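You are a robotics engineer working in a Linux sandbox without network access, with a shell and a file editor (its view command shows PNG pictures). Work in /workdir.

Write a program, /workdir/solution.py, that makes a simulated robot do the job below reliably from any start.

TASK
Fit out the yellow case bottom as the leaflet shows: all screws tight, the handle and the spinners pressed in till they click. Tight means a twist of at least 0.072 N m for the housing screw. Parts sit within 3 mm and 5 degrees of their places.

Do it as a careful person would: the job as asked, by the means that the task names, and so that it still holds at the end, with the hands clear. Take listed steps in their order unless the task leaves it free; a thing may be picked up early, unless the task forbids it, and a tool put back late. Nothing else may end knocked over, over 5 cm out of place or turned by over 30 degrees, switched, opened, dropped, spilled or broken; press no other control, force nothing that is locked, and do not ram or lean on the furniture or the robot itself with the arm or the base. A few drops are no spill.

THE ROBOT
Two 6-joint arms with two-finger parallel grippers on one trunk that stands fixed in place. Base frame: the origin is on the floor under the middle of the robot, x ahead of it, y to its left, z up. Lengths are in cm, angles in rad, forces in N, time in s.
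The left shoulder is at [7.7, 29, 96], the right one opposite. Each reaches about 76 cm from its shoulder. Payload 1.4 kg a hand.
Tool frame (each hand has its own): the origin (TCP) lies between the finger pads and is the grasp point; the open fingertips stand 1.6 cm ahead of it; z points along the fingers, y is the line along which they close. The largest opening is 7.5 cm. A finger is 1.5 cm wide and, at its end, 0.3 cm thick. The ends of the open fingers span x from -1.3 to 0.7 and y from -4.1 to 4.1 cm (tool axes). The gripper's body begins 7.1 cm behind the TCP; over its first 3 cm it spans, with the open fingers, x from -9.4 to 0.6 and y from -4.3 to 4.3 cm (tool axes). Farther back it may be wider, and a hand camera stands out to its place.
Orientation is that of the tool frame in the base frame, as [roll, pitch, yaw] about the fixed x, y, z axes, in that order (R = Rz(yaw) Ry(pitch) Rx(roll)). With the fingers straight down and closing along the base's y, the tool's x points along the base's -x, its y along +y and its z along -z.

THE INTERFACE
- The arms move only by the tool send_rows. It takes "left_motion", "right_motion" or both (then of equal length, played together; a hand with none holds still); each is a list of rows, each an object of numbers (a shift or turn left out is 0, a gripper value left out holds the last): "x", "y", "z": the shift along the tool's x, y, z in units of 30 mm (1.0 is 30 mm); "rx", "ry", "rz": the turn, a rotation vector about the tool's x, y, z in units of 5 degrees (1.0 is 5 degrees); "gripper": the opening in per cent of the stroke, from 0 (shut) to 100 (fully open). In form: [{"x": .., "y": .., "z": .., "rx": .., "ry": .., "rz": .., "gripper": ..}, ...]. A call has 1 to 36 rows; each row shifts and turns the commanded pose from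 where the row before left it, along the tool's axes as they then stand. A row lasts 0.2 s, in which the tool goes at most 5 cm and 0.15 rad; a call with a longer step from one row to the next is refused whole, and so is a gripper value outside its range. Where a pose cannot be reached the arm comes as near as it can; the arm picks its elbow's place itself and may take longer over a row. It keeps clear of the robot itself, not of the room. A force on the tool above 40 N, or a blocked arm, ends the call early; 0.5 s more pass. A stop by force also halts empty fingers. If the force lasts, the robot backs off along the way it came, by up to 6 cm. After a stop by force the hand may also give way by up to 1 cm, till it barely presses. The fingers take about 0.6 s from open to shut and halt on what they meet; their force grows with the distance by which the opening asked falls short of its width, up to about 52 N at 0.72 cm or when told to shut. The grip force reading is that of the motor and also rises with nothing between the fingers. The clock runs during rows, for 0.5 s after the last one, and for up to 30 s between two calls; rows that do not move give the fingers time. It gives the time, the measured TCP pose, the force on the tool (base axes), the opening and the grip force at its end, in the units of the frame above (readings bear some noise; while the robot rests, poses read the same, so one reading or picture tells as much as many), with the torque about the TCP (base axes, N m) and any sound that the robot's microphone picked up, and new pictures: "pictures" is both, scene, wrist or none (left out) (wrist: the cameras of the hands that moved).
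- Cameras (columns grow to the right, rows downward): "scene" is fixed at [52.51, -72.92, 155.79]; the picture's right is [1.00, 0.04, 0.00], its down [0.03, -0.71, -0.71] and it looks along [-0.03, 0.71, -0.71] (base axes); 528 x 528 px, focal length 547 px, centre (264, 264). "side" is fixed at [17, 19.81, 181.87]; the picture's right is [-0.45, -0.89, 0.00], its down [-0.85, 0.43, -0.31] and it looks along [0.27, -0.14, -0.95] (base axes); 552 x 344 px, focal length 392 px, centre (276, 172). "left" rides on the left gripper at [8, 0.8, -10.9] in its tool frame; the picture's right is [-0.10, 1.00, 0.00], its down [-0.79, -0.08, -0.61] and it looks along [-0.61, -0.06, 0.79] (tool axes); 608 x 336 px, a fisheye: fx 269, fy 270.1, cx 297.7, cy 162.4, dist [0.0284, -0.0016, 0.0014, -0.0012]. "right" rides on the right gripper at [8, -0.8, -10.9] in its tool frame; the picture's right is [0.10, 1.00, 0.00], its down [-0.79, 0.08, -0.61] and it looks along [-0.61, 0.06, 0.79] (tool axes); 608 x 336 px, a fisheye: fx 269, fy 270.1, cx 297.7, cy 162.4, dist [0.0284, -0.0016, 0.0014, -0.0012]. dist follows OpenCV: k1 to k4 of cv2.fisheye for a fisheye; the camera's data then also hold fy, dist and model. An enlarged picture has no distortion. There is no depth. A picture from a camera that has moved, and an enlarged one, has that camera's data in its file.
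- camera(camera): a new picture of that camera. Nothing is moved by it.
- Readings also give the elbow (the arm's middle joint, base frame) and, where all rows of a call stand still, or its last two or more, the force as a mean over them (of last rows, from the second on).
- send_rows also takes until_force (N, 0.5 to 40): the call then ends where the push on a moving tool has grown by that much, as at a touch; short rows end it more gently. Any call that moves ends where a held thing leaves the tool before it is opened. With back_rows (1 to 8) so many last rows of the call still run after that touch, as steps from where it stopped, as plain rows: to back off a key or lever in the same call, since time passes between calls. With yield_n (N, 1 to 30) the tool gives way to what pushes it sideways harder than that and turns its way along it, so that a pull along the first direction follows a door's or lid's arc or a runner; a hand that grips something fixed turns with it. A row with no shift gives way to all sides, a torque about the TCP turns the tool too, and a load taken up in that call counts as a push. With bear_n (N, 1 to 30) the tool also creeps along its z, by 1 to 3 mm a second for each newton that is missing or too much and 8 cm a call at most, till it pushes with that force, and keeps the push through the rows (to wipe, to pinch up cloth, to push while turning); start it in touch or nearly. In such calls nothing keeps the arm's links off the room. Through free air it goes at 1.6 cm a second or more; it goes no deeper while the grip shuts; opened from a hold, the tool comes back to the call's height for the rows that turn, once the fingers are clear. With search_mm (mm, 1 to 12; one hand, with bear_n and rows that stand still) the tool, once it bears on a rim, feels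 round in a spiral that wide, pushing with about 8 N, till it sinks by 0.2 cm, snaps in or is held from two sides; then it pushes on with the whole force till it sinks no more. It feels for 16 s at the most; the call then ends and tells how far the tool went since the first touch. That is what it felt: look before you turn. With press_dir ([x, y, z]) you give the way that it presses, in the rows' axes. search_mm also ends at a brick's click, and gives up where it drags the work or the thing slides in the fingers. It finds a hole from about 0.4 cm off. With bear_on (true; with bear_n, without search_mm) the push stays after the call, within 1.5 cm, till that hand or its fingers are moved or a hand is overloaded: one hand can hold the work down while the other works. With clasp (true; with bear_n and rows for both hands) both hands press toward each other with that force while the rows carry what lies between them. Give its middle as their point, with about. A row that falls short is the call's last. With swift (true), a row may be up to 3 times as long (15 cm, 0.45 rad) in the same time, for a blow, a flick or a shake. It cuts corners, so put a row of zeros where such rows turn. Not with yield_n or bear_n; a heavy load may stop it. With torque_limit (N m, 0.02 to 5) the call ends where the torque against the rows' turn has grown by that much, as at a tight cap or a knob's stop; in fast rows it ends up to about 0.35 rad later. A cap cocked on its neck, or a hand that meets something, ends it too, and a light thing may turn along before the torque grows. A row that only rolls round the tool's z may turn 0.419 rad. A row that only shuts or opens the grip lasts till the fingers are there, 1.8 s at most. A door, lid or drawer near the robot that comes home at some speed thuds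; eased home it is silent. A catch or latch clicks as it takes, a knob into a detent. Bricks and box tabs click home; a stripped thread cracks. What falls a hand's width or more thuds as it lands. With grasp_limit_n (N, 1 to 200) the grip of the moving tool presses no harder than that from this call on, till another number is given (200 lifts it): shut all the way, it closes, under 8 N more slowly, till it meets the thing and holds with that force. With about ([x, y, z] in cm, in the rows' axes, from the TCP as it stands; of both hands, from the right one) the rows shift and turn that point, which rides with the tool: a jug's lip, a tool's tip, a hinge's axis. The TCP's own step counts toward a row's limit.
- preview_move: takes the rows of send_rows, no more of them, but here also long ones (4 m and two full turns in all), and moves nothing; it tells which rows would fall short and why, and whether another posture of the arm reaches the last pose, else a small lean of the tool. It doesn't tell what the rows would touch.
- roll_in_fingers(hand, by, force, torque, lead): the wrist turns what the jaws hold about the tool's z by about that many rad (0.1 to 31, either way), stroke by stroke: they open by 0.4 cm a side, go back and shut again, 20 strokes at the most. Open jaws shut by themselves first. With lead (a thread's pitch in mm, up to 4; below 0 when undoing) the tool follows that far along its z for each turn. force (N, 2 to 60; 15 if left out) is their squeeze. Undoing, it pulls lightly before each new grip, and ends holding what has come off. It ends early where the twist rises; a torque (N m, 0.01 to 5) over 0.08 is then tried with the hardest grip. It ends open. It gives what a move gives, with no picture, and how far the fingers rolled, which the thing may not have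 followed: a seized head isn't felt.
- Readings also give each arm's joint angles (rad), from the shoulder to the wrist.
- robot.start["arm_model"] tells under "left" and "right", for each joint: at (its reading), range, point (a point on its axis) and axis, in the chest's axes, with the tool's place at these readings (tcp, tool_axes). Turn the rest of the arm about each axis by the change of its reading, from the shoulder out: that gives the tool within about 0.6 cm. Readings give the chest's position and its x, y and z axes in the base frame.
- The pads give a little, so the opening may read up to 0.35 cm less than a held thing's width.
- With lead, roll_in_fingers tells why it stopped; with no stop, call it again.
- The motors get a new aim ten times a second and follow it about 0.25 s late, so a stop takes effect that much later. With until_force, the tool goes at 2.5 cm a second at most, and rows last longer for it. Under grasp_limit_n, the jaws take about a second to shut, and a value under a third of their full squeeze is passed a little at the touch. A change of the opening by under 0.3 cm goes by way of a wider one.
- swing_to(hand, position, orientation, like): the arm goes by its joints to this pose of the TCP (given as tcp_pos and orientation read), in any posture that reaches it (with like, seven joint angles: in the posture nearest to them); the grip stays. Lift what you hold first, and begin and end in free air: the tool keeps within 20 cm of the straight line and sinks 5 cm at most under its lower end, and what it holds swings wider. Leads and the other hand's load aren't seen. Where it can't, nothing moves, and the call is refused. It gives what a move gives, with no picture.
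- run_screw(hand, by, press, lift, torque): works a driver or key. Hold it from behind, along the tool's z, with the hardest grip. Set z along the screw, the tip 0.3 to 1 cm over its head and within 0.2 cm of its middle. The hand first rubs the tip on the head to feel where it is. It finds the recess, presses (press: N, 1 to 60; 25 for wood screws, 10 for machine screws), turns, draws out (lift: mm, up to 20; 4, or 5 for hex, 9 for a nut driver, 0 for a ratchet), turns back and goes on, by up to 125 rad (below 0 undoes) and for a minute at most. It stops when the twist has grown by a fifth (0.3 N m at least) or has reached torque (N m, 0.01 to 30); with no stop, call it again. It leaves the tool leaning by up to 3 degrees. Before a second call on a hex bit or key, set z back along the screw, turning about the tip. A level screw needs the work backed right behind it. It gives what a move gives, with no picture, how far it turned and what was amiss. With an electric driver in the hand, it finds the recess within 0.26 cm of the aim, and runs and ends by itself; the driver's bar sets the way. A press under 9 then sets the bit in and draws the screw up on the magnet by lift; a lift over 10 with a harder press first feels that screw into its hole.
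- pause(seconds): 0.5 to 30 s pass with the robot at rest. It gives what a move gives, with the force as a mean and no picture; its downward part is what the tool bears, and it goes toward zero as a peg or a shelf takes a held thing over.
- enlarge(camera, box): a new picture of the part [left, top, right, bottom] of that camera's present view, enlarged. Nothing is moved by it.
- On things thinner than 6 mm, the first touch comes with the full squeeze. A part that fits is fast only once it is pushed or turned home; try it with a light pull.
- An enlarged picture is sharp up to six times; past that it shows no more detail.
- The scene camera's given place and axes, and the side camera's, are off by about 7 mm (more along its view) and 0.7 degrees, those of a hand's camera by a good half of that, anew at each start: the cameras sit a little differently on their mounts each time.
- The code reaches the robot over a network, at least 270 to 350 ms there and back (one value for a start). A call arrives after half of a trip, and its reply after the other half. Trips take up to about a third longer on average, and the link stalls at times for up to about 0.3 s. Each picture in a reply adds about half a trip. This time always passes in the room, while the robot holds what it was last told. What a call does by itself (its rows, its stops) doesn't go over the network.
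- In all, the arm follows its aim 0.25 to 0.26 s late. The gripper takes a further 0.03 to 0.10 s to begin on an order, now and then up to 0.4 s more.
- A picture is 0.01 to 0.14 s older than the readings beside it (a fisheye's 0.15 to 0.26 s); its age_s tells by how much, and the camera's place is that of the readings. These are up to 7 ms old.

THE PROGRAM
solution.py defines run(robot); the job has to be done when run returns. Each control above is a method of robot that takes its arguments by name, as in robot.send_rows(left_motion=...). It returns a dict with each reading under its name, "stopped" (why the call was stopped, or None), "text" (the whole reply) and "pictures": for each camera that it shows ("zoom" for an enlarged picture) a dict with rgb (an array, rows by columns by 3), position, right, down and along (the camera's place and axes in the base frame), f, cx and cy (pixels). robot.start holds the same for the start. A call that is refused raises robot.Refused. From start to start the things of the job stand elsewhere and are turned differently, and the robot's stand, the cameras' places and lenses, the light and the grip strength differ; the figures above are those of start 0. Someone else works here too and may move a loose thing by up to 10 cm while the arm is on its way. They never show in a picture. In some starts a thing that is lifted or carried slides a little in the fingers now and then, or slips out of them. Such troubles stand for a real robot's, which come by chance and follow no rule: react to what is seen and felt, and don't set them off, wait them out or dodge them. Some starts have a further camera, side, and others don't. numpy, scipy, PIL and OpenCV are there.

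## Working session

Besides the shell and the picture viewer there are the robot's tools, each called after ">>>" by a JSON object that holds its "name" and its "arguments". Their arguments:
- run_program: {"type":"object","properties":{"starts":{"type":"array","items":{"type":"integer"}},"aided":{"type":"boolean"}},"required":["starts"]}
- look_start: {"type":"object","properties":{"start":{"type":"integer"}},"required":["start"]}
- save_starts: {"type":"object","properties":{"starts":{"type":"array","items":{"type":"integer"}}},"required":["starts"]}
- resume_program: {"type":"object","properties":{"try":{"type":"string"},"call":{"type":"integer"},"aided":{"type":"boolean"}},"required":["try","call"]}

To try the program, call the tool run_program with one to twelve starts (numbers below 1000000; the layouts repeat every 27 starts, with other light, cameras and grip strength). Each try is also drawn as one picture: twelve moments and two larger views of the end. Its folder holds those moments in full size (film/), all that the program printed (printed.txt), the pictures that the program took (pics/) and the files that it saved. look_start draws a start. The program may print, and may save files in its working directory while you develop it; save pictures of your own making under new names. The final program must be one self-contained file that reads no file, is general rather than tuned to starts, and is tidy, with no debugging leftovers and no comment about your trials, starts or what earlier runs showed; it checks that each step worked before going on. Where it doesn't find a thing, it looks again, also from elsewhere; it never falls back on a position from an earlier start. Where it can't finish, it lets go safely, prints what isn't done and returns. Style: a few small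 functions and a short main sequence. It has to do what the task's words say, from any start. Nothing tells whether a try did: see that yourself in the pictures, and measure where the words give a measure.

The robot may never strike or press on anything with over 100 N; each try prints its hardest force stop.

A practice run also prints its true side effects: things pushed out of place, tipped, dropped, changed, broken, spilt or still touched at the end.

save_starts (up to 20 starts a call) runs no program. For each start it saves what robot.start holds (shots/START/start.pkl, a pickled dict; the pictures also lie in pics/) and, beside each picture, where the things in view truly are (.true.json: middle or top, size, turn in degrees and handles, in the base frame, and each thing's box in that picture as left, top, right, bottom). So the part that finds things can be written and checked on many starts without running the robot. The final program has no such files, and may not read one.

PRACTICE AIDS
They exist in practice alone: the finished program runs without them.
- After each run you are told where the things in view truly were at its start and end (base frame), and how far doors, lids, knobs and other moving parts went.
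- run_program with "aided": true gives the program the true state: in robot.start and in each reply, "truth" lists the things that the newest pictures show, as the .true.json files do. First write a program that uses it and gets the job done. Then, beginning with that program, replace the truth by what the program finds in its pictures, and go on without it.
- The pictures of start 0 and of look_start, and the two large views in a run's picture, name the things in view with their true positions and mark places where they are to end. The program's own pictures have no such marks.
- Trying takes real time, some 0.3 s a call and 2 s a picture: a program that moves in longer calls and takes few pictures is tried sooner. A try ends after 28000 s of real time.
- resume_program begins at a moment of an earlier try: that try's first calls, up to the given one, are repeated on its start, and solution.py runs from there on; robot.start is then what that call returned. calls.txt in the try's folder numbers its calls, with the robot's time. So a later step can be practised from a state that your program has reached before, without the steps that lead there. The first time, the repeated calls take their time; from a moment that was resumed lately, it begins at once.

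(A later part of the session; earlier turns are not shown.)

```bash
cd /workdir && cat src/a_head.py src/b_shapes.py src/c_vision.py
```

```text
from operator import itemgetter

import cv2
import numpy as np
from scipy.optimize import least_squares
from scipy.spatial import ConvexHull
from scipy.spatial.transform import Rotation

DEG = np.pi / 180
UP = np.array([0.0, 0.0, 1.0])


# ---------------------------------------------------------------- poses (4 x 4 matrices, cm)

def pose(shift=(0, 0, 0), turn=(0, 0, 0)):
    T = np.eye(4)
    T[:3, :3] = Rotation.from_rotvec(turn).as_matrix()
    T[:3, 3] = shift
    return T


def frame(axes, origin):
    return pose(origin, Rotation.from_matrix(axes).as_rotvec())


def hand(position, heading, tilt):
    """Tool pose with the fingers down, leaning forward by tilt in the direction of heading."""
    return pose(position, heading * UP) @ pose(turn=(0, np.pi - tilt, 0))


def flat(x=0.0, y=0.0, z=0.0, yaw=0.0):
    return pose((x, y, z), yaw * UP)


def inv(T):
    return np.linalg.inv(T)


def apply(T, points):
    return np.asarray(points, float) @ T[:3, :3].T + T[:3, 3]


def yaw_of(T):
    return np.arctan2(T[1, 0], T[0, 0])


def wrap(angle):
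    return (angle + np.pi) % (2 * np.pi) - np.pi


def unit(v):
    return v / (np.linalg.norm(v, axis=-1, keepdims=True) + 1e-12)


def gap(A, B):
    """Shift and turn, in base axes, that take pose A to pose B."""
    return np.r_[B[:3, 3] - A[:3, 3], Rotation.from_matrix(B[:3, :3] @ A[:3, :3].T).as_rotvec()]


def nudged(T, step):
    """Pose T shifted and turned about its own origin, in base axes."""
    out = pose(turn=step[3:]) @ T
    out[:3, 3] = T[:3, 3] + step[:3]
    return out


def raised(T, height):
    return flat(z=height) @ T


def between(A, B, count):
    """So many poses on the straight way from A to B, the last being B."""
    return np.array([nudged(A, gap(A, B) * (k + 1) / count) for k in range(count)])
# ---------------------------------------------------------------- shapes of the things

DARK, YELLOW, BLUE, LIGHT, WOOD, HUB, STEEL, BLACK = range(8)


class Shape:
    """A union of convex solids, each given as (corner points, tone), with points along its edges."""

    def __init__(self, solids, spacing=0.3):
        self.solids, self.spacing, self.hulls, rows = solids, spacing, [], []
        self.boxes = np.array([(points.min(axis=0), points.max(axis=0)) for points, _ in solids])
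        self.low, self.high = self.boxes[:, 0].min(axis=0), self.boxes[:, 1].max(axis=0)
        for points, tone in solids:
            hull = ConvexHull(points)
            middle = (hull.min_bound + hull.max_bound) / 2
            self.hulls.append((np.unique(hull.equations.round(6), axis=0), tone, middle,
                               np.linalg.norm(hull.points - middle, axis=1).max()))
            for i, k in np.argwhere(hull.neighbors > np.arange(len(hull.neighbors))[:, None]):
                n1, n2 = hull.equations[[i, hull.neighbors[i, k]], :3]
                a, b = hull.points[np.delete(hull.simplices[i], k)]
                length = np.linalg.norm(b - a)
                if n1 @ n2 < 0.9999 and length > 0.03:
                    count = int(np.ceil(length / spacing))
                    rows += [np.r_[a + (b - a) * (j + 0.5) / count, (b - a) / length, n1, n2] for j in range(count)]
        self.points, self.tangents, self.normals1, self.normals2 = np.split(np.array(rows), 4, axis=1)

    def cast(self, eye, rays):
        """Distance, tone and face normal of the first hit of each ray, all in the shape's axes."""
        depth, tones, faces = np.full(len(rays), np.inf), np.full(len(rays), BLUE), np.zeros((len(rays), 3))
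        for planes, tone, middle, radius in self.hulls:
            near = np.flatnonzero((middle - eye) @ (middle - eye) - (rays @ (middle - eye)) ** 2 < radius ** 2)
            slope = rays[near] @ planes[:, :3].T + 1e-12
            reach = -(planes[:, :3] @ eye + planes[:, 3]) / slope
            entry = np.where(slope < 0, reach, -np.inf)
            first = entry.max(axis=1)
            hit = (first > 0) & (first < np.where(slope > 0, reach, np.inf).min(axis=1)) & (first < depth[near])
            depth[near[hit]], tones[near[hit]] = first[hit], tone
            faces[near[hit]] = planes[entry[hit].argmax(axis=1), :3]
        return depth, tones, faces


def box(xs, ys, zs):
    return np.array([(x, y, z) for x in xs for y in ys for z in zs], float)


def lathe(profile, x=0.0, y=0.0, sides=20):
    """Points of a body turned about the vertical through (x, y); the profile lists (radius, z)."""
    angles = np.arange(sides) * 2 * np.pi / sides
    return np.array([(x + r * np.cos(a), y + r * np.sin(a), z) for r, z in profile for a in angles])


def disc(radius, z, x=0.0, y=0.0, sides=20):
    return lathe([(radius, z - 0.02), (radius, z + 0.004)], x, y, sides)


def rounded(xs, ys, zs, radius):
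    """Points of a box with rounded edges."""
    core = box(*[(low + radius, high - radius) for low, high in (xs, ys, zs)])
    return (core[:, None] + radius * unit(box(*[(-1, 0, 1)] * 3))).reshape(-1, 3)


def moved(solids, T):
    return [(apply(T, points), tone) for points, tone in solids]


def joined(shapes):
    """One shape out of several, each given with its pose."""
    return Shape([solid for shape, T in shapes for solid in moved(shape.solids, T)], min(shape.spacing for shape, _ in shapes))


DECK, POCKET_FLOOR, FLANGE, BLOCK, HOLE_X, BORE_X = 4.0, 4.8, 0.47, 2.2, -2.4, 1.45
AXLE = np.array([1.6, 0, 3.6])
POCKETS = [flat(end * 11.8, side * 6.2, POCKET_FLOOR, np.pi * (end < 0)) for end in (1, -1) for side in (1, -1)]


def case_solids():
    arc = np.linspace(0, np.pi / 2, 6)
    profile = [(2.0, 0.0)] + [(1.3 + 0.7 * np.cos(a), DECK - 0.7 + 0.7 * np.sin(a)) for a in arc]
    corner = np.array([(15 + r * np.cos(a), 8.5 + r * np.sin(a), z) for r, z in profile for a in arc])
    solids = [(np.concatenate([corner * signs for signs in box((-1, 1), (-1, 1), (1,))]), YELLOW),
              (box((-15, 15), (-10.505, 10.505), (0, 1.1)), DARK), (box((-17.005, 17.005), (-8.5, 8.5), (0, 1.1)), DARK)]
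    solids += [(lathe([(0.4, DECK), (0.4, 4.8), (0.3, 4.9)], x, 0, 12), DARK) for x in (-5, 5)]
    wall = [(0.45, 0), (0.45, 0.4), (0.2, 0.4), (0.06, 0.2), (0.06, 0)]
    pocket = [(box((-4.15, 4.15), (-3.25, 3.25), (DECK - POCKET_FLOOR, 0)), YELLOW), (disc(0.27, 0, HOLE_X, 0, 12), DARK)]
    for k in (-1, 1):
        pocket.append((np.array([(k * (3.7 + out), y, z) for out, z in wall for y in (-3.25, 3.25)]), YELLOW))
        pocket.append((np.array([(x, k * (2.8 + out), z) for out, z in wall for x in (-4.15, 4.15)]), YELLOW))
    return solids + [solid for T in POCKETS for solid in moved(pocket, T)]


def spinner_solids():
    def turned(profile):
        return lathe(profile, sides=28)[:, [0, 2, 1]] + AXLE
    solids = [(lathe([(1.4, 0), (1.4, 0.7)]), DARK), (lathe([(0.45, 0), (0.45, -1.8)], sides=12), STEEL),
              (np.vstack([turned([(1, -0.55), (1, 0.55)]), box((-0.8, 0.8), (-0.55, 0.55), (0.7,))]), DARK)]
    for k in (-1, 1):
        solids += [(turned([(2.3, k * 2.15), (2.44, k * 2.09), (2.5, k * 1.95), (2.5, k * 0.85), (2.44, k * 0.71), (2.3, k * 0.65)]), DARK),
                   (turned([(1.7, k * 2.13), (1.7, k * 2.154)]), HUB), (turned([(0.5, k * 2.13), (0.5, k * 2.158)]), DARK)]
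    return solids


def finger_solids():
    """The finger on the tool's +y side, its inner face at y = 0."""
    def section(z, inner, front, back, inset=0.0):
        return [(x, y, z) for x, outer in ((0.6 - inset, front), (-0.78 - 0.72 * (1.6 - z) + inset, back)) for y in (inner, outer)]
    knee = section(-1.25, 0.1, 0.77, 0.6)
    tip = section(1.62, 0.12, 0.24, 0.24, 0.12) + section(1.5, 0.08, 0.3, 0.3) + section(0.85, 0, 0.1, 0.1)
    return [(np.array(tip + knee), DARK), (np.array(knee + section(-5.3, 0.32, 2.43, 1.9)), DARK)]


CASE, SPINNER = Shape(case_solids()), Shape(spinner_solids())
HOUSING = Shape([(box((-3.7, -0.8), (-2.8, 2.8), (0, FLANGE)), DARK), (box((-0.8, 3.7), (-2.8, 2.8), (0, BLOCK)), DARK),
                 (disc(0.84, BLOCK, BORE_X), BLACK), (disc(0.66, FLANGE, HOLE_X, 0, 16), LIGHT),
                 (disc(0.3, FLANGE + 0.004, HOLE_X, 0, 12), DARK)], 0.2)
HANDLE = Shape([(rounded((-6.2, 6.2), (-1.2, 1.2), (2.3, 3.3), 0.37), DARK)]
               + [(box(xs, (-1.2, 1.2), (0, 2.4)), DARK) for xs in ((-6.2, -3.8), (3.8, 6.2))])
SCREW = Shape([(lathe([(0.45, 0), (0.45, 0.29), (0.36, 0.47)], sides=16), STEEL),
               (lathe([(0.25, 0), (0.25, -1.02), (0.16, -1.14)], sides=12), STEEL)], 0.06)
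BUSH = Shape([(lathe([(1.3, 0), (1.3, 0.4)], sides=24), LIGHT), (lathe([(0.8, 0), (0.8, -1.2)]), LIGHT), (disc(0.56, 0.4), STEEL)], 0.15)
SCREW_RACK = Shape([(box((-7.8, 7.8), (-1.6, 1.6), (0, 1.2)), DARK)])
BUSH_RACK = Shape([(box((-7.8, 7.8), (-1.6, 1.6), (0, 1.2)), WOOD)])
SPINNER_RACK = Shape([(box((-6.2, 6.2), (-6.2, 6.2), (0, 2.2)), WOOD)])
DRIVER = Shape([(lathe(profile, sides=12)[:, [2, 0, 1]] + 1.55 * UP, tone) for profile, tone in (
    ([(0.8, -10.2), (1.45, -9.4), (1.6, -7.3)], YELLOW), ([(1.6, -7.3), (1.55, -3.5), (1.15, -1)], DARK),
    ([(1.15, -1), (1.3, 0.4), (0.9, 1.3)], YELLOW), ([(0.27, 1.3), (0.27, 10.2)], STEEL))])
SCREW_SLOTS, BUSH_SLOTS = ([flat(x, 0, z) for x in (-6, -2, 2, 6)] for z in (1.55, 1.6))
SPINNER_SLOTS = [pose((x, y, 2.25), (0, 2 * DEG, 0)) for x in (-4.5, 4.5) for y in (-4.5, 4.5)]
FINGERS = [Shape([(points * (1, k, 1), tone) for points, tone in finger_solids()], 0.15) for k in (-1, 1)]
PALM = Shape([(box((-9.4, 0.6), (-6.4, 6.4), (-12, -5.3)), DARK)], 20)


def gripper(T, width):
    """The shapes of a gripper at tool pose T, with their poses."""
    return [(finger, T @ flat(y=k * width / 2)) for k, finger in zip((-1, 1), FINGERS)] + [(PALM, T)]
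# ---------------------------------------------------------------- seeing

class View:
    """A picture with the pose of its camera, and the other things that may hide what is looked for."""

    def __init__(self, picture, camera, others=()):
        self.camera, self.eye, self.others = camera, camera[:3, 3], list(others)
        self.focal = np.array([picture["f"], picture.get("fy", picture["f"])])
        self.dist = picture.get("dist")
        self.centre = np.array([picture["cx"], picture["cy"]]) - 0.5
        self.rgb = cv2.GaussianBlur(picture["rgb"].astype(np.float32), (0, 0), 0.7)
        self.size = np.array(self.rgb.shape[1::-1])
        self.tones = tone_maps(self.rgb)

    def project(self, points):
        v = (points - self.eye) @ self.camera[:3, :3]
        if self.dist is None:
            return self.centre + self.focal * v[..., :2] / np.maximum(v[..., 2:], 1e-3)
        side = np.linalg.norm(v[..., :2], axis=-1, keepdims=True) + 1e-9
        angle = np.arctan2(side, v[..., 2:])
        bend = np.polyval([*self.dist[::-1], 1], np.minimum(angle, 1.3) ** 2)
        return self.centre + self.focal * v[..., :2] / side * angle * bend

    def rays(self, pixels):
        v = (pixels - self.centre) / self.focal
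        if self.dist is None:
            return unit(np.c_[v, np.ones(len(v))]) @ self.camera[:3, :3].T
        angle = radius = np.linalg.norm(v, axis=1) + 1e-9
        for _ in range(4):
            angle = radius / np.polyval([*self.dist[::-1], 1], angle ** 2)
        return np.c_[v * (np.sin(angle) / radius)[:, None], np.cos(angle)] @ self.camera[:3, :3].T

    def inside(self, pixels):
        ok = np.all((pixels > 3) & (pixels < self.size - 4), axis=-1)
        return ok if self.dist is None else ok & (np.linalg.norm(pixels - self.centre, axis=-1) < 0.47 * self.size[0])

    def cast(self, things, pixels):
        """Distance, tone, face normal and number of the thing that each pixel should show."""
        rays, count = self.rays(pixels), len(pixels)
        depth, tones, faces, which = np.full(count, np.inf), np.full(count, BLUE), np.zeros((count, 3)), np.full(count, -1)
        for i, (shape, T) in enumerate(things):
            d, tone, face = shape.cast(apply(inv(T), self.eye), rays @ T[:3, :3])
            hit = d < depth
            depth[hit], tones[hit], faces[hit], which[hit] = d[hit], tone[hit], face[hit] @ T[:3, :3].T, i
        return depth, tones, faces, which

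    def share_shown(self, shape, T):
        """How much of a shape lies in the picture and in front of the other things."""
        points = apply(T, shape.points[::max(1, len(shape.points) // 150)])
        pixels = self.project(points)
        return np.mean(self.inside(pixels) & (self.cast(self.others, pixels)[0] > np.linalg.norm(points - self.eye, axis=1) - 0.3))


def camera_pose(picture):
    return frame(np.transpose([picture["right"], picture["down"], picture["along"]]), picture["position"])


def sample(image, pixels):
    rows = np.asarray(pixels, np.float32).reshape(-1, pixels.shape[-2], 2)
    values = cv2.remap(image, rows, None, cv2.INTER_LINEAR, borderMode=cv2.BORDER_REPLICATE)
    return values.reshape(pixels.shape[:-1] + image.shape[2:])


LOOKS = np.array([(1, 0, 0, 0), (0, 1, 0, 0), (0, 0, 1, 0), (0, 0, 0, 1), (0.2, 0.2, 0, 0.6), (0.3, 0, 0.1, 0.6),
                  (0.5, 0, 0, 0.5), (1, 0, 0, 0)])
LEVELS = np.array([1, 3, 3, 4, 3, 3, np.nan, 0])


def tone_maps(rgb):
    """How well each pixel agrees, from 0 to 1, with DARK, YELLOW, BLUE and LIGHT."""
    def ramp(value, low, high):
        return np.clip((value - low) / (high - low), 0, 1)
    value = rgb.max(axis=2)
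    bright = value / max(np.percentile(value[::4, ::4], 85), 90)
    warm = (rgb[..., 0] - rgb[..., 2]) / (rgb.sum(axis=2) + 40)
    dark = ramp(bright + 0.8 * np.maximum(warm, -0.5 * warm), 0.6, 0.42)
    yellow, blue = ramp(warm, 0.08, 0.2) * (1 - dark), ramp(-warm, 0.12, 0.22) * (1 - dark)
    return np.dstack([dark, yellow, blue, 1 - dark - yellow - blue]).astype(np.float32)


class Outline:
    """The edge points of a shape that a view should show, and the tones on their two sides."""

    def __init__(self, view, shape, T, limit=900):
        points = apply(T, shape.points)
        toward = view.eye - points
        face1, face2 = (np.sum(n @ T[:3, :3].T * toward, axis=1) > 0 for n in (shape.normals1, shape.normals2))
        sharp = np.sum(shape.normals1 * shape.normals2, axis=1) < 0.75
        pixels = view.project(points)
        keep = np.flatnonzero(((face1 != face2) | (face1 & sharp)) & view.inside(pixels))
        points, pixels, distance = points[keep], pixels[keep], np.linalg.norm(toward[keep], axis=1)
        across = unit(view.project(points + 0.01 * shape.tangents[keep] @ T[:3, :3].T) - pixels)[:, ::-1] * (1, -1)
        things = [(shape, T)] + view.others
        found = view.cast(things, np.concatenate([pixels - across, pixels + across]))
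        depth, tones, faces, which = (np.array(np.split(a, 2)) for a in found)
        slack = 0.05 + 5 * distance / view.focal[0]
        seen = (depth.max(axis=0) > distance - slack) & (depth.min(axis=0) > distance - 0.4 - 2 * slack)
        seen &= np.any((which == 0) & (depth < distance + slack), axis=0)
        seen &= (tones[0] != tones[1]) | (np.sum(faces[0] * faces[1], axis=1) < 0.8) | (np.ptp(np.minimum(depth, 999), axis=0) > 3 * slack)
        index = np.flatnonzero(seen)
        index = index[np.linspace(0, len(index) - 1, min(limit, len(index))).astype(int)]
        self.view, self.points, self.across, self.tones = view, shape.points[keep][index], across[index], tones[:, index]

    def motion(self, T):
        """Pixels of the points at pose T, and their rates of change with the six parts of a nudge."""
        pixels = self.view.project(apply(T, self.points))
        moved = [self.view.project(apply(nudged(T, 1e-4 * step), self.points)) for step in np.eye(6)]
        return pixels, (np.array(moved) - pixels) * 1e4

    def agreement(self, pixels, width):
        """How well the tones on both sides of the points agree with the picture, for many sets of pixels."""
        marked = np.flatnonzero(self.tones[0] != self.tones[1])
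        if not len(marked):
            return 0.0
        pixels, across = pixels[..., marked, :], self.across[marked]
        signs = (LOOKS[self.tones[1, marked]] - LOOKS[self.tones[0, marked]]) / 2
        maps = cv2.GaussianBlur(self.view.tones, (0, 0), width / 2)
        step = sample(maps, pixels + width * across) - sample(maps, pixels - width * across)
        return np.sum(step * signs, axis=(-1, -2)) / len(marked)

    def offsets(self, pixels, reach):
        """For each point, how far off the best edge of the picture lies and how clear that edge is."""
        steps = np.arange(-reach - 1.5, reach + 1.6, 0.5)
        along = self.across[:, None, ::-1] * (1, -1)
        line = pixels[:, None] + steps[:, None] * self.across[:, None]
        profile = sum(sample(self.view.rgb, line + k * along) for k in (-1, 0, 1)) / 3
        slope = profile[:, 4:] - profile[:, :-4]
        size = np.linalg.norm(slope, axis=2)
        lighter = np.nan_to_num(LEVELS[self.tones[1]] - LEVELS[self.tones[0]]) * (self.tones.min(axis=0) != BLUE)
        warmer = (1.0 * (self.tones[1] == YELLOW) - (self.tones[0] == YELLOW))
        wrong = np.where((warmer != 0)[:, None], warmer[:, None] * (slope[..., 0] - slope[..., 2]), lighter[:, None] * slope.sum(axis=2)) < 0
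        contrast = size / (np.linalg.norm(profile[:, 2:-2], axis=2) + 30)
        faint = np.any(self.tones == STEEL, axis=0) & np.any(np.isin(self.tones, (BLUE, YELLOW)), axis=0)
        typical = np.where(self.tones[0] == self.tones[1], 0.08, np.where(faint, 0.2, 0.35))[:, None]
        peak = (size[:, 1:-1] >= size[:, :-2]) & (size[:, 1:-1] > size[:, 2:]) & ~wrong[:, 1:-1]
        clear = peak * (contrast ** 2 / (contrast ** 2 + typical ** 2))[:, 1:-1]
        best = np.argmax(clear * np.exp(-0.7 * (steps[3:-3] / reach) ** 2), axis=1)
        rows = np.arange(len(best))
        before, at, after = (size[rows, best + k] for k in range(3))
        shift = np.clip(0.25 * (after - before) / np.maximum(2 * at - before - after, 1e-6), -0.25, 0.25)
        return steps[3:-3][best] + shift, clear[rows, best]


def rough_fit(outline, T, spread):
    """Search the poses within the given spread of T for the one whose tones agree best with the picture."""
    pixels, rates = outline.motion(T)
    draws = np.random.default_rng(0).standard_normal((600, 6))
    best, root = np.zeros(6), np.eye(6)
    rates = (spread.T @ rates.reshape(6, -1))
    for _ in range(7):
        trials = best + draws @ root.T
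        moves = (trials @ rates).reshape(len(trials), -1, 2)
        width = np.clip(0.35 * np.median(moves.std(axis=0)), 1.5, 10)
        score = outline.agreement(pixels + moves, width) - 0.003 * np.sum(trials ** 2, axis=1)
        elite = trials[np.argsort(-score)[:25]]
        best, root = elite.mean(axis=0), np.linalg.cholesky(1.3 * np.cov(elite.T) + 0.1 * root @ root.T)
    return nudged(T, spread @ best)


def fine_fit(outlines, T, prior, spread, reaches):
    """Pull the outlines onto the pictures' edges. Gives the pose, the share of points that match, and the covariance."""
    stiff = np.linalg.inv(spread @ spread.T)
    for reach in reaches:
        rows, offsets, clears = [], [], []
        for outline in outlines:
            pixels, rates = outline.motion(T)
            offset, clear = outline.offsets(pixels, reach)
            rows.append(np.sum(rates * outline.across, axis=2).T)
            offsets.append(offset)
            clears.append(clear)
        A, b, clear, step = np.concatenate(rows), np.concatenate(offsets), np.concatenate(clears), np.zeros(6)
        for scale in (1.0, 0.6, 0.4, 0.3):
            weight = 0.5 * clear / (1 + ((b - A @ step) / (scale * reach)) ** 2) ** 2
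            H = stiff + A.T @ (weight[:, None] * A)
            step = np.linalg.solve(H, stiff @ gap(T, prior) + A.T @ (weight * b))
        T = nudged(T, step)
    return T, np.mean((clear > 0.3) & (np.abs(b - A @ step) < 1.2)), np.linalg.inv(H)


def fit(views, shape, prior, spread, start=None, first="rough"):
    """Pose of a shape near the prior pose; spread maps six unit deviations to a nudge."""
    T = prior if start is None else start
    for stage in (first, (5, 4, 3), (2.5, 2, 2, 2)):
        outlines = [o for o in (Outline(v, shape, T, 300 if stage is first else 900) for v in views) if len(o.points) > 12]
        if not outlines:
            return prior, 0.0, spread @ spread.T
        if stage == "rough":
            T = rough_fit(outlines[0], T, spread)
        else:
            T, match, covariance = fine_fit(outlines, T, prior, spread, stage)
    return T, match, covariance


def best_fit(views, shape, prior, spread, enough=0.8, tries=6):
    """Like fit, but from further first guesses for as long as the outline matches poorly."""
    best, draws = fit(views, shape, prior, spread), np.random.default_rng(1)
    for k in range(tries):
        if best[1] < enough:
            vague = spread @ np.linalg.eigh(inv(spread) @ best[2] @ inv(spread).T)[1][:, -1]
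            start, first = [(prior, (16, 12, 9, 7)), (nudged(best[0], 0.7 * vague), (12, 9, 7)), (nudged(best[0], -0.7 * vague), (12, 9, 7)),
                            (nudged(prior, spread @ draws.standard_normal(6) * 0.7), "rough")][min(k, 3)]
            best = max(best, fit(views, shape, prior, spread, start, first), key=itemgetter(1))
    return best


def loose(shift, turn, rise=None, lean=None):
    """Spread of a pose: level shift, turn about the vertical, and, if they differ, height and lean."""
    rise, lean = shift if rise is None else rise, turn if lean is None else lean
    return np.diag([shift, shift, rise, lean * DEG, lean * DEG, turn * DEG])


def seen_from(eye, T, shift, turn):
    """Spread of a pose that comes from the camera itself being off."""
    spread = loose(shift, turn)
    spread[:3, 3:] = turn * DEG * np.cross(np.eye(3), T[:3, 3] - eye).T
    return spread


def scan(view, shape, rest, middle, radius, count):
    """Likely poses of a shape that lies like the pose rest, but anywhere round middle and at any heading."""
    corners = apply(rest, box(*zip(shape.low, shape.high)))
    low, high = corners.min(axis=0), corners.max(axis=0)
    margin = 0.5 + 0.06 * (high - low).max()
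    grid = box(*[np.linspace(low[k] - margin, high[k] + margin, 13) for k in (0, 1)], (high[2] + 1,))
    eye = rest[:3, 3] + 1000 * UP
    depth, tones, _ = shape.cast(apply(inv(rest), eye), unit(grid - eye) @ rest[:3, :3])
    on = np.isfinite(depth)
    points = np.c_[grid[:, :2], np.where(on, eye[2] - depth, low[2])] - rest[:3, 3]
    weights = np.where(on[:, None], LOOKS[tones] / on.sum(), (1 - LOOKS[tones[on]].mean(axis=0)) / (~on).sum())
    step = margin / 1.5
    spots = box(*[np.arange(c - radius, c + radius, step) for c in middle[:2]], (rest[2, 3],))
    pixels = view.project(spots + (high[2] - rest[2, 3]) / 2 * UP)
    keep = view.inside(pixels) & (sample(view.tones, pixels[None])[0, :, BLUE] < 0.6) & (view.cast(view.others, pixels)[3] < 0)
    spots, yaws, maps = spots[keep], np.arange(0, 360, 12) * DEG, cv2.GaussianBlur(view.tones, (0, 0), 1.5)
    if not len(spots):
        return []
    scores = np.array([np.sum(sample(maps, view.project(spots[:, None] + apply(flat(yaw=yaw), points))) * weights, axis=(1, 2))
                       for yaw in yaws])
    found = []
    while len(found) < count and scores.max() > 1.2:
        k, i = np.unravel_index(scores.argmax(), scores.shape)
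        found.append(nudged(rest, np.r_[spots[i] - rest[:3, 3], yaws[k] * UP]))
        scores[np.ix_(np.abs(wrap(yaws - yaws[k])) < 0.7, np.linalg.norm(spots - spots[i], axis=1) < 3 * margin)] = 0
    return found
```

```bash
cd /workdir && cat src/d_arm.py src/e_bench.py
```

```text
# ---------------------------------------------------------------- the arms

class Trouble(Exception):
    """A step didn't work out."""


EASY_POSTURE = np.array([0.0, 0.7, 1.2, 0.7, 1.57, 0.0])
STIFFNESS = np.array([8000, 8000, 8000, 1000, 1000, 1000])  # N cm per rad
FRICTION = np.array([0.007, 0.018, 0.012, 0.009, 0.008, 0.007])  # rad by which a joint trails its aim
SHAKE = np.array([0.007, 0.03, -0.025, -0.012, 0.009, 0.008])
PLAY = np.array([0.12, 0.04, 0.04, 0.04, 0.12, 0.12]) * DEG  # slack that the readings don't show
STRETCHED = 0.55  # elbow angle under which the arm is hard to steer
WIDE, SHUT = 7.5, 0.25


class Chain:
    """The joints of one arm, from the robot's own model of it."""

    def __init__(self, start, side):
        model = start["arm_model"][side]
        chest = frame(np.transpose(start["chest axes"]), start["chest position"])
        self.moving = np.flatnonzero(np.ptp(model["range"], axis=1) > 0)
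        self.rest, self.limits = np.array(model["at"])[self.moving], np.array(model["range"])[self.moving].T
        self.axes = unit(np.array(model["axis"])[self.moving] @ chest[:3, :3].T)
        self.points = apply(chest, model["point"])[self.moving]
        self.tool = chest @ frame(np.transpose(model["tool_axes"]), model["tcp"])

    def forward(self, q):
        """Tool poses, Jacobians and joint places for rows of joint angles."""
        T, axes, points = np.tile(np.eye(4), (len(q), 1, 1)), [], []
        for axis, point, angle in zip(self.axes, self.points, (q - self.rest).T):
            axes.append(T[:, :3, :3] @ axis)
            points.append(T[:, :3, :3] @ point + T[:, :3, 3])
            T[:, :3, :3] = T[:, :3, :3] @ Rotation.from_rotvec(np.outer(angle, axis)).as_matrix()
            T[:, :3, 3] = points[-1] - T[:, :3, :3] @ point
        T, axes, points = T @ self.tool, np.stack(axes, axis=1), np.stack(points, axis=1)
        return T, np.concatenate([np.cross(axes, T[:, None, :3, 3] - points), axes], axis=2).transpose(0, 2, 1), points

    def pose(self, q):
        return self.forward(q[None])[0][0]

    def jacobian(self, q):
        return self.forward(q[None])[1][0]

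    def within(self, q):
        """Joint angles kept clear of the joints' ends and of a straight elbow."""
        return np.clip(q, np.where(np.arange(6) == 2, STRETCHED - 0.13, self.limits[0] + 0.03), self.limits[1] - 0.03)

    def inverse(self, targets, seed=EASY_POSTURE, rounds=40, elbow=0.0):
        """Joint angles for many tool poses, with the elbow bent by so much at least, and how far each falls short (cm)."""
        targets, weight = np.reshape(targets, (-1, 4, 4)), np.array([1, 1, 1, 20, 20, 20])
        q, short, change = np.tile(seed, (len(targets), 1)), np.ones(len(targets)), np.ones(len(targets))
        low, high = np.where(np.arange(6) == 2, elbow, self.limits[0]), self.limits[1]
        for _ in range(rounds):
            busy = np.flatnonzero(change > 1e-5)
            if len(busy):
                T, J, _ = self.forward(q[busy])
                turn = Rotation.from_matrix(targets[busy, :3, :3] @ T[:, :3, :3].transpose(0, 2, 1)).as_rotvec()
                miss, Jt = np.c_[targets[busy, :3, 3] - T[:, :3, 3], turn] * weight, J.transpose(0, 2, 1) * weight
                for _ in range(2):
                    step = np.linalg.solve(Jt @ Jt.transpose(0, 2, 1) + 0.3 * np.eye(6), Jt @ miss[..., None])[..., 0]
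                    Jt = Jt * np.where(step < 0, q[busy] > low, q[busy] < high)[..., None]
                change[busy], short[busy] = np.abs(step).max(axis=1), np.linalg.norm(miss, axis=1)
                q[busy] = np.clip(q[busy] + step / np.maximum(change[busy, None] / 0.4, 1), low, high)
        return q, short


def shaken(aims, levels):
    """Aims with a to-and-fro of every joint added, which frees the joints from their friction."""
    return aims + np.outer(levels * (-1.0) ** np.arange(len(levels))[::-1], SHAKE)


class Arm:
    """An arm with its gripper and camera. Poses are true ones: those read, corrected by the measured offsets."""

    def __init__(self, robot, side):
        self.robot, self.side, self.chain = robot, side, Chain(robot.start, side)
        self.offsets, self.mount = np.zeros(6), np.eye(4)
        self.held, self.hold, self.grip, self.parked, self.clicks = None, None, np.eye(4), False, 0
        self.read(robot.start)
        self.aim = self.q
        self.lens = inv(self.pose) @ camera_pose(robot.start["pictures"][side])
        self.fisheye = View(robot.start["pictures"][side], np.eye(4))

    def read(self, reply):
        def value(name):
            return np.array(reply[f"{self.side}_{name}"])
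        T = frame(Rotation.from_euler("xyz", value("orientation")).as_matrix(), value("tcp_pos"))
        self.q = self.chain.inverse(T, value("joint angles")[self.chain.moving])[0][0]
        self.width, self.force, self.reply = float(value("width")), value("contact_force"), reply
        self.clicks += sum(line.count("snap") + line.count("click") for line in reply["text"].splitlines() if line.startswith("heard"))
        if self.held and (self.width > SHUT or reply.get("stopped")):
            self.held.T = self.pose @ self.grip

    @property
    def fumbled(self):
        """Whether the held thing has left its place between the pads."""
        return bool(self.held) and abs(self.width - self.hold.width + 0.1) > 0.55

    @property
    def pose(self):
        return self.chain.pose(self.q + self.offsets)

    def aims(self, poses, forces=(0, 0, 0), at=None):
        """Aims for the joints that bring the tool to the poses, there to push with the forces at a point."""
        q = self.chain.inverse(poses, self.q, elbow=STRETCHED)[0]
        T, J, _ = self.chain.forward(q)
        forces = np.atleast_2d(forces) + np.zeros((len(q), 3))
        torques = np.cross(0 * T[:, :3, 3] if at is None else at - T[:, :3, 3], forces)
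        return q - self.offsets + (np.c_[forces, torques][:, None] @ J)[:, 0] / STIFFNESS

    def anchor(self, q):
        """Go to an aim by the joints; the robot's commanded pose is then known exactly, whatever it was before."""
        goal, like = self.chain.pose(q), np.zeros(7)
        like[self.chain.moving] = q
        angles = Rotation.from_matrix(goal[:3, :3]).as_euler("xyz")
        try:
            self.read(self.robot.swing_to(hand=self.side, position=goal[:3, 3].tolist(), orientation=angles.tolist(), like=like.tolist()))
        except self.robot.Refused as refusal:
            raise Trouble(f"the {self.side} arm can't swing: {refusal}")
        self.aim = self.q if self.reply["stopped"] else q

    def swing(self, T):
        self.anchor(self.chain.within(self.chain.inverse(T, elbow=STRETCHED)[0][0] - self.offsets))
        self.play([self.aim] * 3)

    def play(self, aims, opening=None, pace=1.0, **options):
        """Send the joints through the aims, one row each, or more where a step is too long for the pace."""
        path, openings = [self.aim], []
        for aim, width in zip(self.chain.within(aims), np.broadcast_to(opening, len(aims))):
            move = self.chain.jacobian((path[-1] + aim) / 2) @ (aim - path[-1])
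            size = max(np.linalg.norm(move[:3]) / 4, np.linalg.norm(move[3:]) / 0.13, np.abs(aim - path[-1]).max() / 0.2)
            path += list(np.linspace(path[-1], aim, int(size / pace) + 2)[1:])
            openings += [width] * (int(size / pace) + 1)
        poses, rows = self.chain.forward(np.array(path))[0], []
        for step, width in zip(inv(poses[:-1]) @ poses[1:], openings):
            values = np.r_[step[:3, 3] / 3, Rotation.from_matrix(step[:3, :3]).as_rotvec() / (5 * DEG)]
            rows.append(dict(zip(("x", "y", "z", "rx", "ry", "rz"), values.round(6).tolist())))
            if width is not None:
                rows[-1]["gripper"] = float(np.clip(width / WIDE, 0, 1) * 100)
        self.aim, self.parked = path[-1], False
        for first in range(0, len(rows), 36):
            self.read(self.robot.send_rows(**{f"{self.side}_motion": rows[first:first + 36]}, **options))
            if self.reply["stopped"]:
                self.aim = self.q
                raise Trouble(self.reply["stopped"])
            if any("out of reach" in key for key in self.reply):
                log('   SHORT', [(k, v) for k, v in self.reply.items() if 'reach' in k], self.q, path[-1])  #L
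                self.anchor(self.chain.within(self.q))
                raise Trouble(f"the {self.side} arm fell short")
            if self.fumbled:
                self.aim = self.q
                raise Trouble(f"the {self.held.name} has slipped from the fingers")

    def glide(self, T):
        """Go to T, shaking the joints less and less so that they end in the middle of their friction."""
        count = int(np.linalg.norm(gap(self.pose, T)[:3]) / 0.6)
        aims = self.aims(np.array([*between(self.pose, T, count + 1)] + [T] * 10))
        self.play(shaken(aims, np.r_[[1.6] * count, np.linspace(2, 0.5, 10), 0]))
        bound = np.array([0.35] * 3 + [0.01] * 3)
        self.aim = self.aims(nudged(T, 0.4 * np.clip(gap(T, self.pose), -bound, bound)))[0]
        log('    glide', gap(T, self.pose) * [1, 1, 1, 57, 57, 57], 'q2 %.2f' % self.q[2], 'F', self.force)  #L

    def settle(self, T, within, weights=np.eye(3), tries=4):
        """Come to rest at T in free air, as exactly as the readings tell."""
        for _ in range(tries):
            self.glide(T)
            if np.linalg.norm(weights @ gap(self.pose, T)[:3]) < within:
                return

    def leading(self, poses, forces=(0, 0, 0), at=None):
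        """Aims that draw the tool from the first pose through the others, running ahead by the joints' friction."""
        leads = [0 * FRICTION]
        for step in np.diff(self.aims(poses), axis=0):
            leads.append(np.clip(leads[-1] + 12 * step, -FRICTION, FRICTION))
        return self.aims(poses, forces, at) + [leads[1], *leads[1:]]

    def lift(self, height):
        """Go straight up."""
        T = raised(self.pose, height)
        aims = self.leading(np.array([self.pose, *between(self.pose, T, 2 + int(height / 0.7))]))
        self.play([*aims, aims[-1], self.aims(T)[0]], pace=0.5)
        log('    lift', gap(T, self.pose) * [1, 1, 1, 57, 57, 57], 'F', self.force, 'w', self.width)  #L

    def fall_line(self):
        """The tool's motion per cm of sinking when the shoulder alone turns, and that turn."""
        rates = self.chain.jacobian(self.q)[:3, 1]
        return rates / -rates[2], np.eye(6)[1] / -rates[2]

    def lower(self, height):
        """Come down to a height, or to a light touch, by the shoulder alone, which keeps the tool on a known line."""
        turn = self.fall_line()[1]
        aim = self.aims(self.pose)[0] + np.sign(turn) * 0.7 * FRICTION
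        for step in range(4):
            left = self.pose[2, 3] - height
            if left > 0.1:
                self.play(np.linspace(aim, aim + 0.8 * left * turn, 3))
                aim = self.aim
                log('    lower: left %.2f -> %.2f' % (left, self.pose[2, 3] - height), 'F', self.force)  #L
                if step and self.pose[2, 3] - height > max(0.6, left - 0.1):
                    return

    def bear(self, T, forces, at, level=1.0, **options):
        """Stay at T and push with one force after the other, shaking the joints."""
        aims = self.aims(np.array([T] * len(forces)), forces, at)
        self.play(shaken(aims, level * np.minimum(1, np.arange(len(aims))[::-1] / 3)), **options)
        log('    bear', forces[-1], gap(T, self.pose) * [1, 1, 1, 57, 57, 57], 'F', self.force, 'w', self.width)  #L

    def set_fingers(self, opening, force=200):
        self.play([self.aims(self.pose)[0]] * 2, opening, grasp_limit_n=force)

    def picture(self, point=None, radius=None):
        """The hand camera's whole picture, or one enlarged round a point, and the camera's true pose."""
        if point is None:
            picture = self.robot.camera(camera=self.side)["pictures"][self.side]
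        else:
            local = apply(inv(self.pose @ self.mount @ self.lens), point)
            size = self.fisheye.size
            half = np.clip(self.fisheye.focal[0] * np.arctan(radius / np.linalg.norm(local)), 45, size[1] / 2 - 1)
            centre = np.clip(self.fisheye.project(local), half, size - half - 1)
            corners = np.r_[centre - half, centre + half].astype(int).tolist()
            picture = self.robot.enlarge(camera=self.side, box=corners)["pictures"]["zoom"]
        read, crept = self.chain.pose(self.q), np.array(picture["position"]) - apply(self.chain.pose(self.q), self.lens[:3, 3])
        self.q = self.chain.inverse(nudged(read, np.r_[crept, 0, 0, 0]), self.q)[0][0]
        return picture, self.pose @ self.mount @ inv(self.chain.pose(self.q)) @ camera_pose(picture)


# ---------------------------------------------------------------- the bench and what is on it

CAMERA = np.array([8, 0, -10.9])


class Thing:
    """A thing with its pose T, the thing that it sits on or in (None: the table or a hand), and its due pose there."""

    def __init__(self, name, shape, T, base=None):
        self.name, self.shape, self.T, self.base = name, shape, T, base
        self.local = inv(base.T) @ T if base else None
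        self.spot = None  # where it was last put
        self.taken = self.fitted = self.lost = False
        self.stray = False  # it lies anywhere and anyhow


def hand_points(width):
    """Points on the skin of a gripper, in its tool frame; the fingers' ends come first."""
    ends = [(x, k * (width / 2 + y), z) for k in (-1, 1) for z, thick in ((1.6, 0.25), (0.7, 0.4), (-0.2, 0.55), (-1, 0.7))
            for x in np.linspace(0.6, -0.6 - 0.85 * (1.6 - z), 3) for y in (0, thick)]
    blades = [(x, k * (width / 2 + y), z) for k in (-1, 1) for z, thick in ((-2.5, 1.3), (-4, 1.9), (-5.3, 2.4))
              for x in np.linspace(0.6, -0.6 - 0.85 * (1.6 - z), 3) for y in (0, thick)]
    body = box((0.6, -4.4, -9.4), (-4.5, -1.5, 1.5, 4.5), (-5.5, -10, -16))
    camera = CAMERA + box((-1.4, 1.4), (-2.1, 0, 2.1), (-2.6, 0.2)) @ pose(turn=(0, -0.66, 0))[:3, :3].T
    return np.array(ends), np.vstack([blades, body, camera])


class Bench:
    """Both arms and all that is known of the things on the table."""

    def __init__(self, robot):
        self.robot, self.things, self.table = robot, [], 74.0
        self.setbacks, self.dice = 0, np.random.default_rng(0)
        self.arms = self.left, self.right = Arm(robot, "left"), Arm(robot, "right")

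    def add(self, name, shape, T, base=None):
        self.things.append(Thing(name, shape, T, base))
        return self.things[-1]

    def named(self, name):
        return [thing for thing in self.things if thing.name == name]

    def bearers(self, thing):
        """The thing and all that it sits on, the lowest first."""
        return self.bearers(thing.base) + [thing] if thing else []

    def riders(self, thing):
        direct = [other for other in self.things if other.base is thing]
        return direct + [rider for other in direct for rider in self.riders(other)]

    def put(self, thing, T):
        """Note a new pose of a thing; what sits on it goes along."""
        change = T @ inv(thing.T)
        for other in [thing] + self.riders(thing):
            other.T = change @ other.T

    def whole(self, thing):
        """The shape of a thing with all that sits on it."""
        return joined([(other.shape, inv(thing.T) @ other.T) for other in [thing] + self.riders(thing)])

    def whim(self, size=None):
        """Chance costs that make a choice come out differently after a setback."""
        return self.dice.random(size) * min(1.0, 0.3 * self.setbacks)

    def upright(self, thing):
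        return flat(*thing.T[:2, 3], self.table, yaw_of(thing.T))

    def clearance(self, points, without=()):
        """Least distance of each set of points from the table and the things."""
        least = points[..., 2] - self.table
        for thing in self.things:
            if thing not in without:
                local, shape = apply(inv(thing.T), points), thing.shape
                near = np.all((local > shape.low - 4) & (local < shape.high + 4), axis=-1)
                beyond = np.maximum(shape.boxes[:, 0] - local[near, None], local[near, None] - shape.boxes[:, 1])
                distance = np.linalg.norm(np.maximum(beyond, 0), axis=2) + np.minimum(beyond.max(axis=2), 0)
                least[near] = np.minimum(least[near], distance.min(axis=1))
        return least.min(axis=-1)

    # ---- moving about

    def room(self, arm, poses):
        """Clearance of the hand and what it holds at each of the poses."""
        points = np.vstack(hand_points(arm.width))
        if arm.held:
            points = np.vstack([points, apply(arm.grip, arm.held.shape.points[::7])])
        return self.clearance(placed(poses, points), [arm.held])

    def park(self, arm):
        if not arm.parked:
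            side = 1 if arm is self.left else -1
            self.travel(arm, raised(arm.pose, 4), make_way=False)
            self.travel(arm, hand((26, side * 42, 101), side * 0.5, 0), make_way=False)
            arm.swing(hand((26, side * 42, 101), side * 0.5, 0))
            arm.parked = True

    def travel(self, arm, T, opening=None, make_way=True):
        """Go to T, up and over whatever is in the way, with the other arm stood aside."""
        if make_way:
            self.park(self.right if arm is self.left else self.left)
        here, aim = arm.pose, arm.aims(T)[0]
        needed = min(2.0, *(self.room(arm, np.array([here, T])) - 0.1))
        for top in min(here[2, 3], T[2, 3]) + np.arange(0, 30, 1.5):
            ends = [raised(end, max(0, top - end[2, 3])) for end in (here, T)]
            up, down = arm.aims(between(here, ends[0], 2)), arm.aims(between(T, ends[1], 2))[::-1]
            room = self.room(arm, arm.chain.forward(np.linspace(up[-1], down[0], 30) + arm.offsets)[0])
            if room.min() > needed and (room[3:-3].min() > 2.0 or np.linalg.norm(gap(here, T)[:2]) < 3):
                break
        aims = [*up] * int(ends[0][2, 3] > here[2, 3]) + [*down] * int(ends[1][2, 3] > T[2, 3]) + [aim] * 3
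        arm.play(aims, opening, pace=0.6 if arm.held else 0.9)

    def viewpoint(self, arm, point, distance, turn=0.0, least_tilt=0):
        """The steepest pose in reach from which the hand camera sees a point just clear of the fingers."""
        outward = point - arm.chain.points[0]
        heading, sight = np.arctan2(outward[1], outward[0]) + turn, arm.lens[:3, 3] + distance * unit(np.array([-0.45, 0, 1]))
        poses = np.array([hand(point, heading, tilt * DEG) @ pose(-sight) for tilt in range(least_tilt, 65, 5)])
        short = arm.chain.inverse(poses, elbow=STRETCHED)[1]
        return poses[np.argmin(short + (self.room(arm, poses) < 3) * 5 + 0.01 * np.arange(len(poses)))]

    # ---- looking

    def look(self, arm, point=None, radius=None):
        picture, camera = arm.picture(point, radius)
        view = View(picture, camera)
        view.gripper = gripper(arm.pose, arm.width)
        return view

    def measure(self, view, thing, prior, spread, enough):
        """Fit a thing in a view, where the gripper and the other things may hide parts of it; a rack goes with its parts."""
        change, riders, rack = prior @ inv(thing.T), self.riders(thing), "rack" in thing.name
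        view.others = view.gripper + [(other.shape, change @ other.T if other in riders else other.T) for other in self.things
                                      if other is not thing and not other.lost and not (rack and other in riders)]
        return best_fit([view], self.whole(thing) if rack else thing.shape, prior, spread, enough)


def placed(poses, points):
    return points @ poses[:, :3, :3].transpose(0, 2, 1) + poses[:, None, :3, 3]


def find_case(bench):
    """Roughly place the case from the room's cameras, with the arms out of the way if need be."""
    for cameras in (["scene"], ["scene", "left", "right"]):
        for camera in cameras:
            picture = bench.robot.camera(camera=camera)["pictures"][camera]
            view = View(picture, camera_pose(picture))
            for guess in scan(view, CASE, flat(z=bench.table), (55, 0), 35, 2):
                T, match, _ = fit([view], CASE, guess, loose(2, 6, 1.5, 1))
                if match > 0.5:
                    return bench.add("case", CASE, flat(*T[:2, 3], bench.table, yaw_of(T) % np.pi - np.pi))
        for arm in bench.arms:
            bench.park(arm)
    raise Trouble("the case is not to be seen")


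def measure_mount(arm, views):
    """Where the camera really sits on the hand, from the fingers in its pictures."""
    shapes = gripper(np.eye(4), arm.width)
    for view in views:
        view.others = shapes[2:]
    arm.mount = inv(best_fit(views, joined(shapes[:2]), np.eye(4), seen_from(arm.lens[:3, 3], np.eye(4), 0.4, 0.4), 0.6)[0])


def solve_offsets(bench, case, sightings):
    """Joint offsets of both arms and the pose of the case that agree best with all sightings of it."""
    start = np.r_[case.T[:3, 3], yaw_of(case.T)]

    def misses(x):
        out = [x[:12] / (1.5 * DEG), (x[12:] - start) / (2, 2, 1, 2 * DEG)]
        for arm, q, seen, whiten in sightings:
            offsets = x[:6] if arm is bench.left else x[6:12]
            out.append(whiten @ gap(arm.chain.pose(q + offsets) @ seen, flat(*x[12:])))
        return np.concatenate(out)
    x = least_squares(misses, np.r_[bench.left.offsets, bench.right.offsets, start], loss="soft_l1", f_scale=2, x_scale="jac").x
    bench.left.offsets, bench.right.offsets, bench.table, case.T = x[:6], x[6:12], x[14], flat(*x[12:])


def calibrate(bench, case):
    """Each hand camera looks at the case from several sides, to learn how far the readings are off."""
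    sightings = []
    for arm, end in ((bench.left, -1), (bench.right, 1)):
        tour = [((end * 4, 0), 34, 0, 0), ((end * 9, -4), 24, 0.5, 0), ((end * 9, 3), 24, -0.5, 10),
                ((0, 0), 24, 0, 35), ((end * 6, -3), 22, end * 0.9, 20), ((-end * 4, -2), 24, -end * 0.3, 20)]
        for stop, (spot, distance, turn, tilt) in enumerate(tour):
            goal, first = bench.viewpoint(arm, apply(case.T, (*spot, DECK)), distance, turn, tilt), stop == 0
            if first:
                bench.park(bench.right if arm is bench.left else bench.left)
                arm.swing(goal)
            else:
                bench.travel(arm, goal)
            picture, camera = arm.picture()
            if first:
                measure_mount(arm, [View(picture, inv(arm.pose @ arm.mount) @ camera)])
                camera = arm.pose @ arm.mount @ inv(arm.chain.pose(arm.q)) @ camera_pose(picture)
            view = View(picture, camera, gripper(arm.pose, arm.width))
            T, match, covariance = best_fit([view], CASE, case.T, seen_from(view.eye, case.T, *((1.5, 3) if first else (0.6, 1))), 0.66, 10)
            if match > 0.6:
                slack = arm.chain.jacobian(arm.q) * PLAY
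                slack[:3] += np.cross(slack[3:].T, T[:3, 3] - arm.pose[:3, 3]).T
                noise = 4 * covariance + slack @ slack.T + loose(0.03, 0.05) ** 2
                sightings.append((arm, arm.q, inv(arm.pose) @ T, inv(np.linalg.cholesky(noise))))
                solve_offsets(bench, case, sightings)
        if sum(sighting[0] is arm for sighting in sightings) < 3:
            raise Trouble(f"the {arm.side} hand's camera doesn't make out the case")


def pick_out(bench, view, shape, middle, wanted, least, without=(), hints=()):
    """Up to so many poses at which a view shows a shape standing on the table, other than where known things are."""
    view.others = view.gripper + [(thing.shape, thing.T) for thing in bench.things if thing not in without]
    guesses = [*hints, *scan(view, shape, flat(z=bench.table), middle, 28, 3 + 3 * wanted)]
    fits, found = [fit([view], shape, guess, loose(1, 8, 0.3, 0.5)) for guess in guesses], []
    for T, match, _ in sorted(fits, key=lambda result: -result[1]):
        if len(found) < wanted and match > least and view.share_shown(shape, T) > least:
            found.append(T)
            view.others.append((shape, T))
    return found


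STOCK = {"housing": (HOUSING, 4, None, None, []), "handle": (HANDLE, 1, None, None, []),
         "screw rack": (SCREW_RACK, 1, "screw", SCREW, SCREW_SLOTS), "bush rack": (BUSH_RACK, 1, "bush", BUSH, BUSH_SLOTS),
         "spinner rack": (SPINNER_RACK, 1, "spinner", SPINNER, SPINNER_SLOTS), "screwdriver": (DRIVER, 1, None, None, [])}


def survey(bench):
    """Look over the table, from place to place, till all the things are found."""
    def missing():
        return {name: entry[1] - len(bench.named(name)) for name, entry in STOCK.items() if entry[1] > len(bench.named(name))}
    for x, y in ((44, -28), (60, -32), (45, 28), (63, 33), (70, 42), (50, 45), (42, 5), (44, -42), (68, -42), (72, 25), (66, -20)):
        arm, middle = bench.left if y > 0 else bench.right, np.array([x, y, bench.table])
        if set(missing()) - {"screwdriver"}:
            bench.travel(arm, bench.viewpoint(arm, middle, 34), WIDE)
            view = bench.look(arm)
            for name, wanted in missing().items():
                shape, _, part, part_shape, slots = STOCK[name]
                for T in pick_out(bench, view, joined([(shape, np.eye(4))] + [(part_shape, slot) for slot in slots]), middle, wanted, 0.72):
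                    thing = bench.add(name, shape, T)
                    for slot in slots:
                        bench.add(part, part_shape, T @ slot, thing)
                    bench.put(thing, bench.upright(thing))
                    log('found', name, T[:3, 3], yaw_of(T) / DEG)  #L
    if set(missing()) - {"screwdriver"}:
        raise Trouble(f"not found on the table: {missing()}")
```

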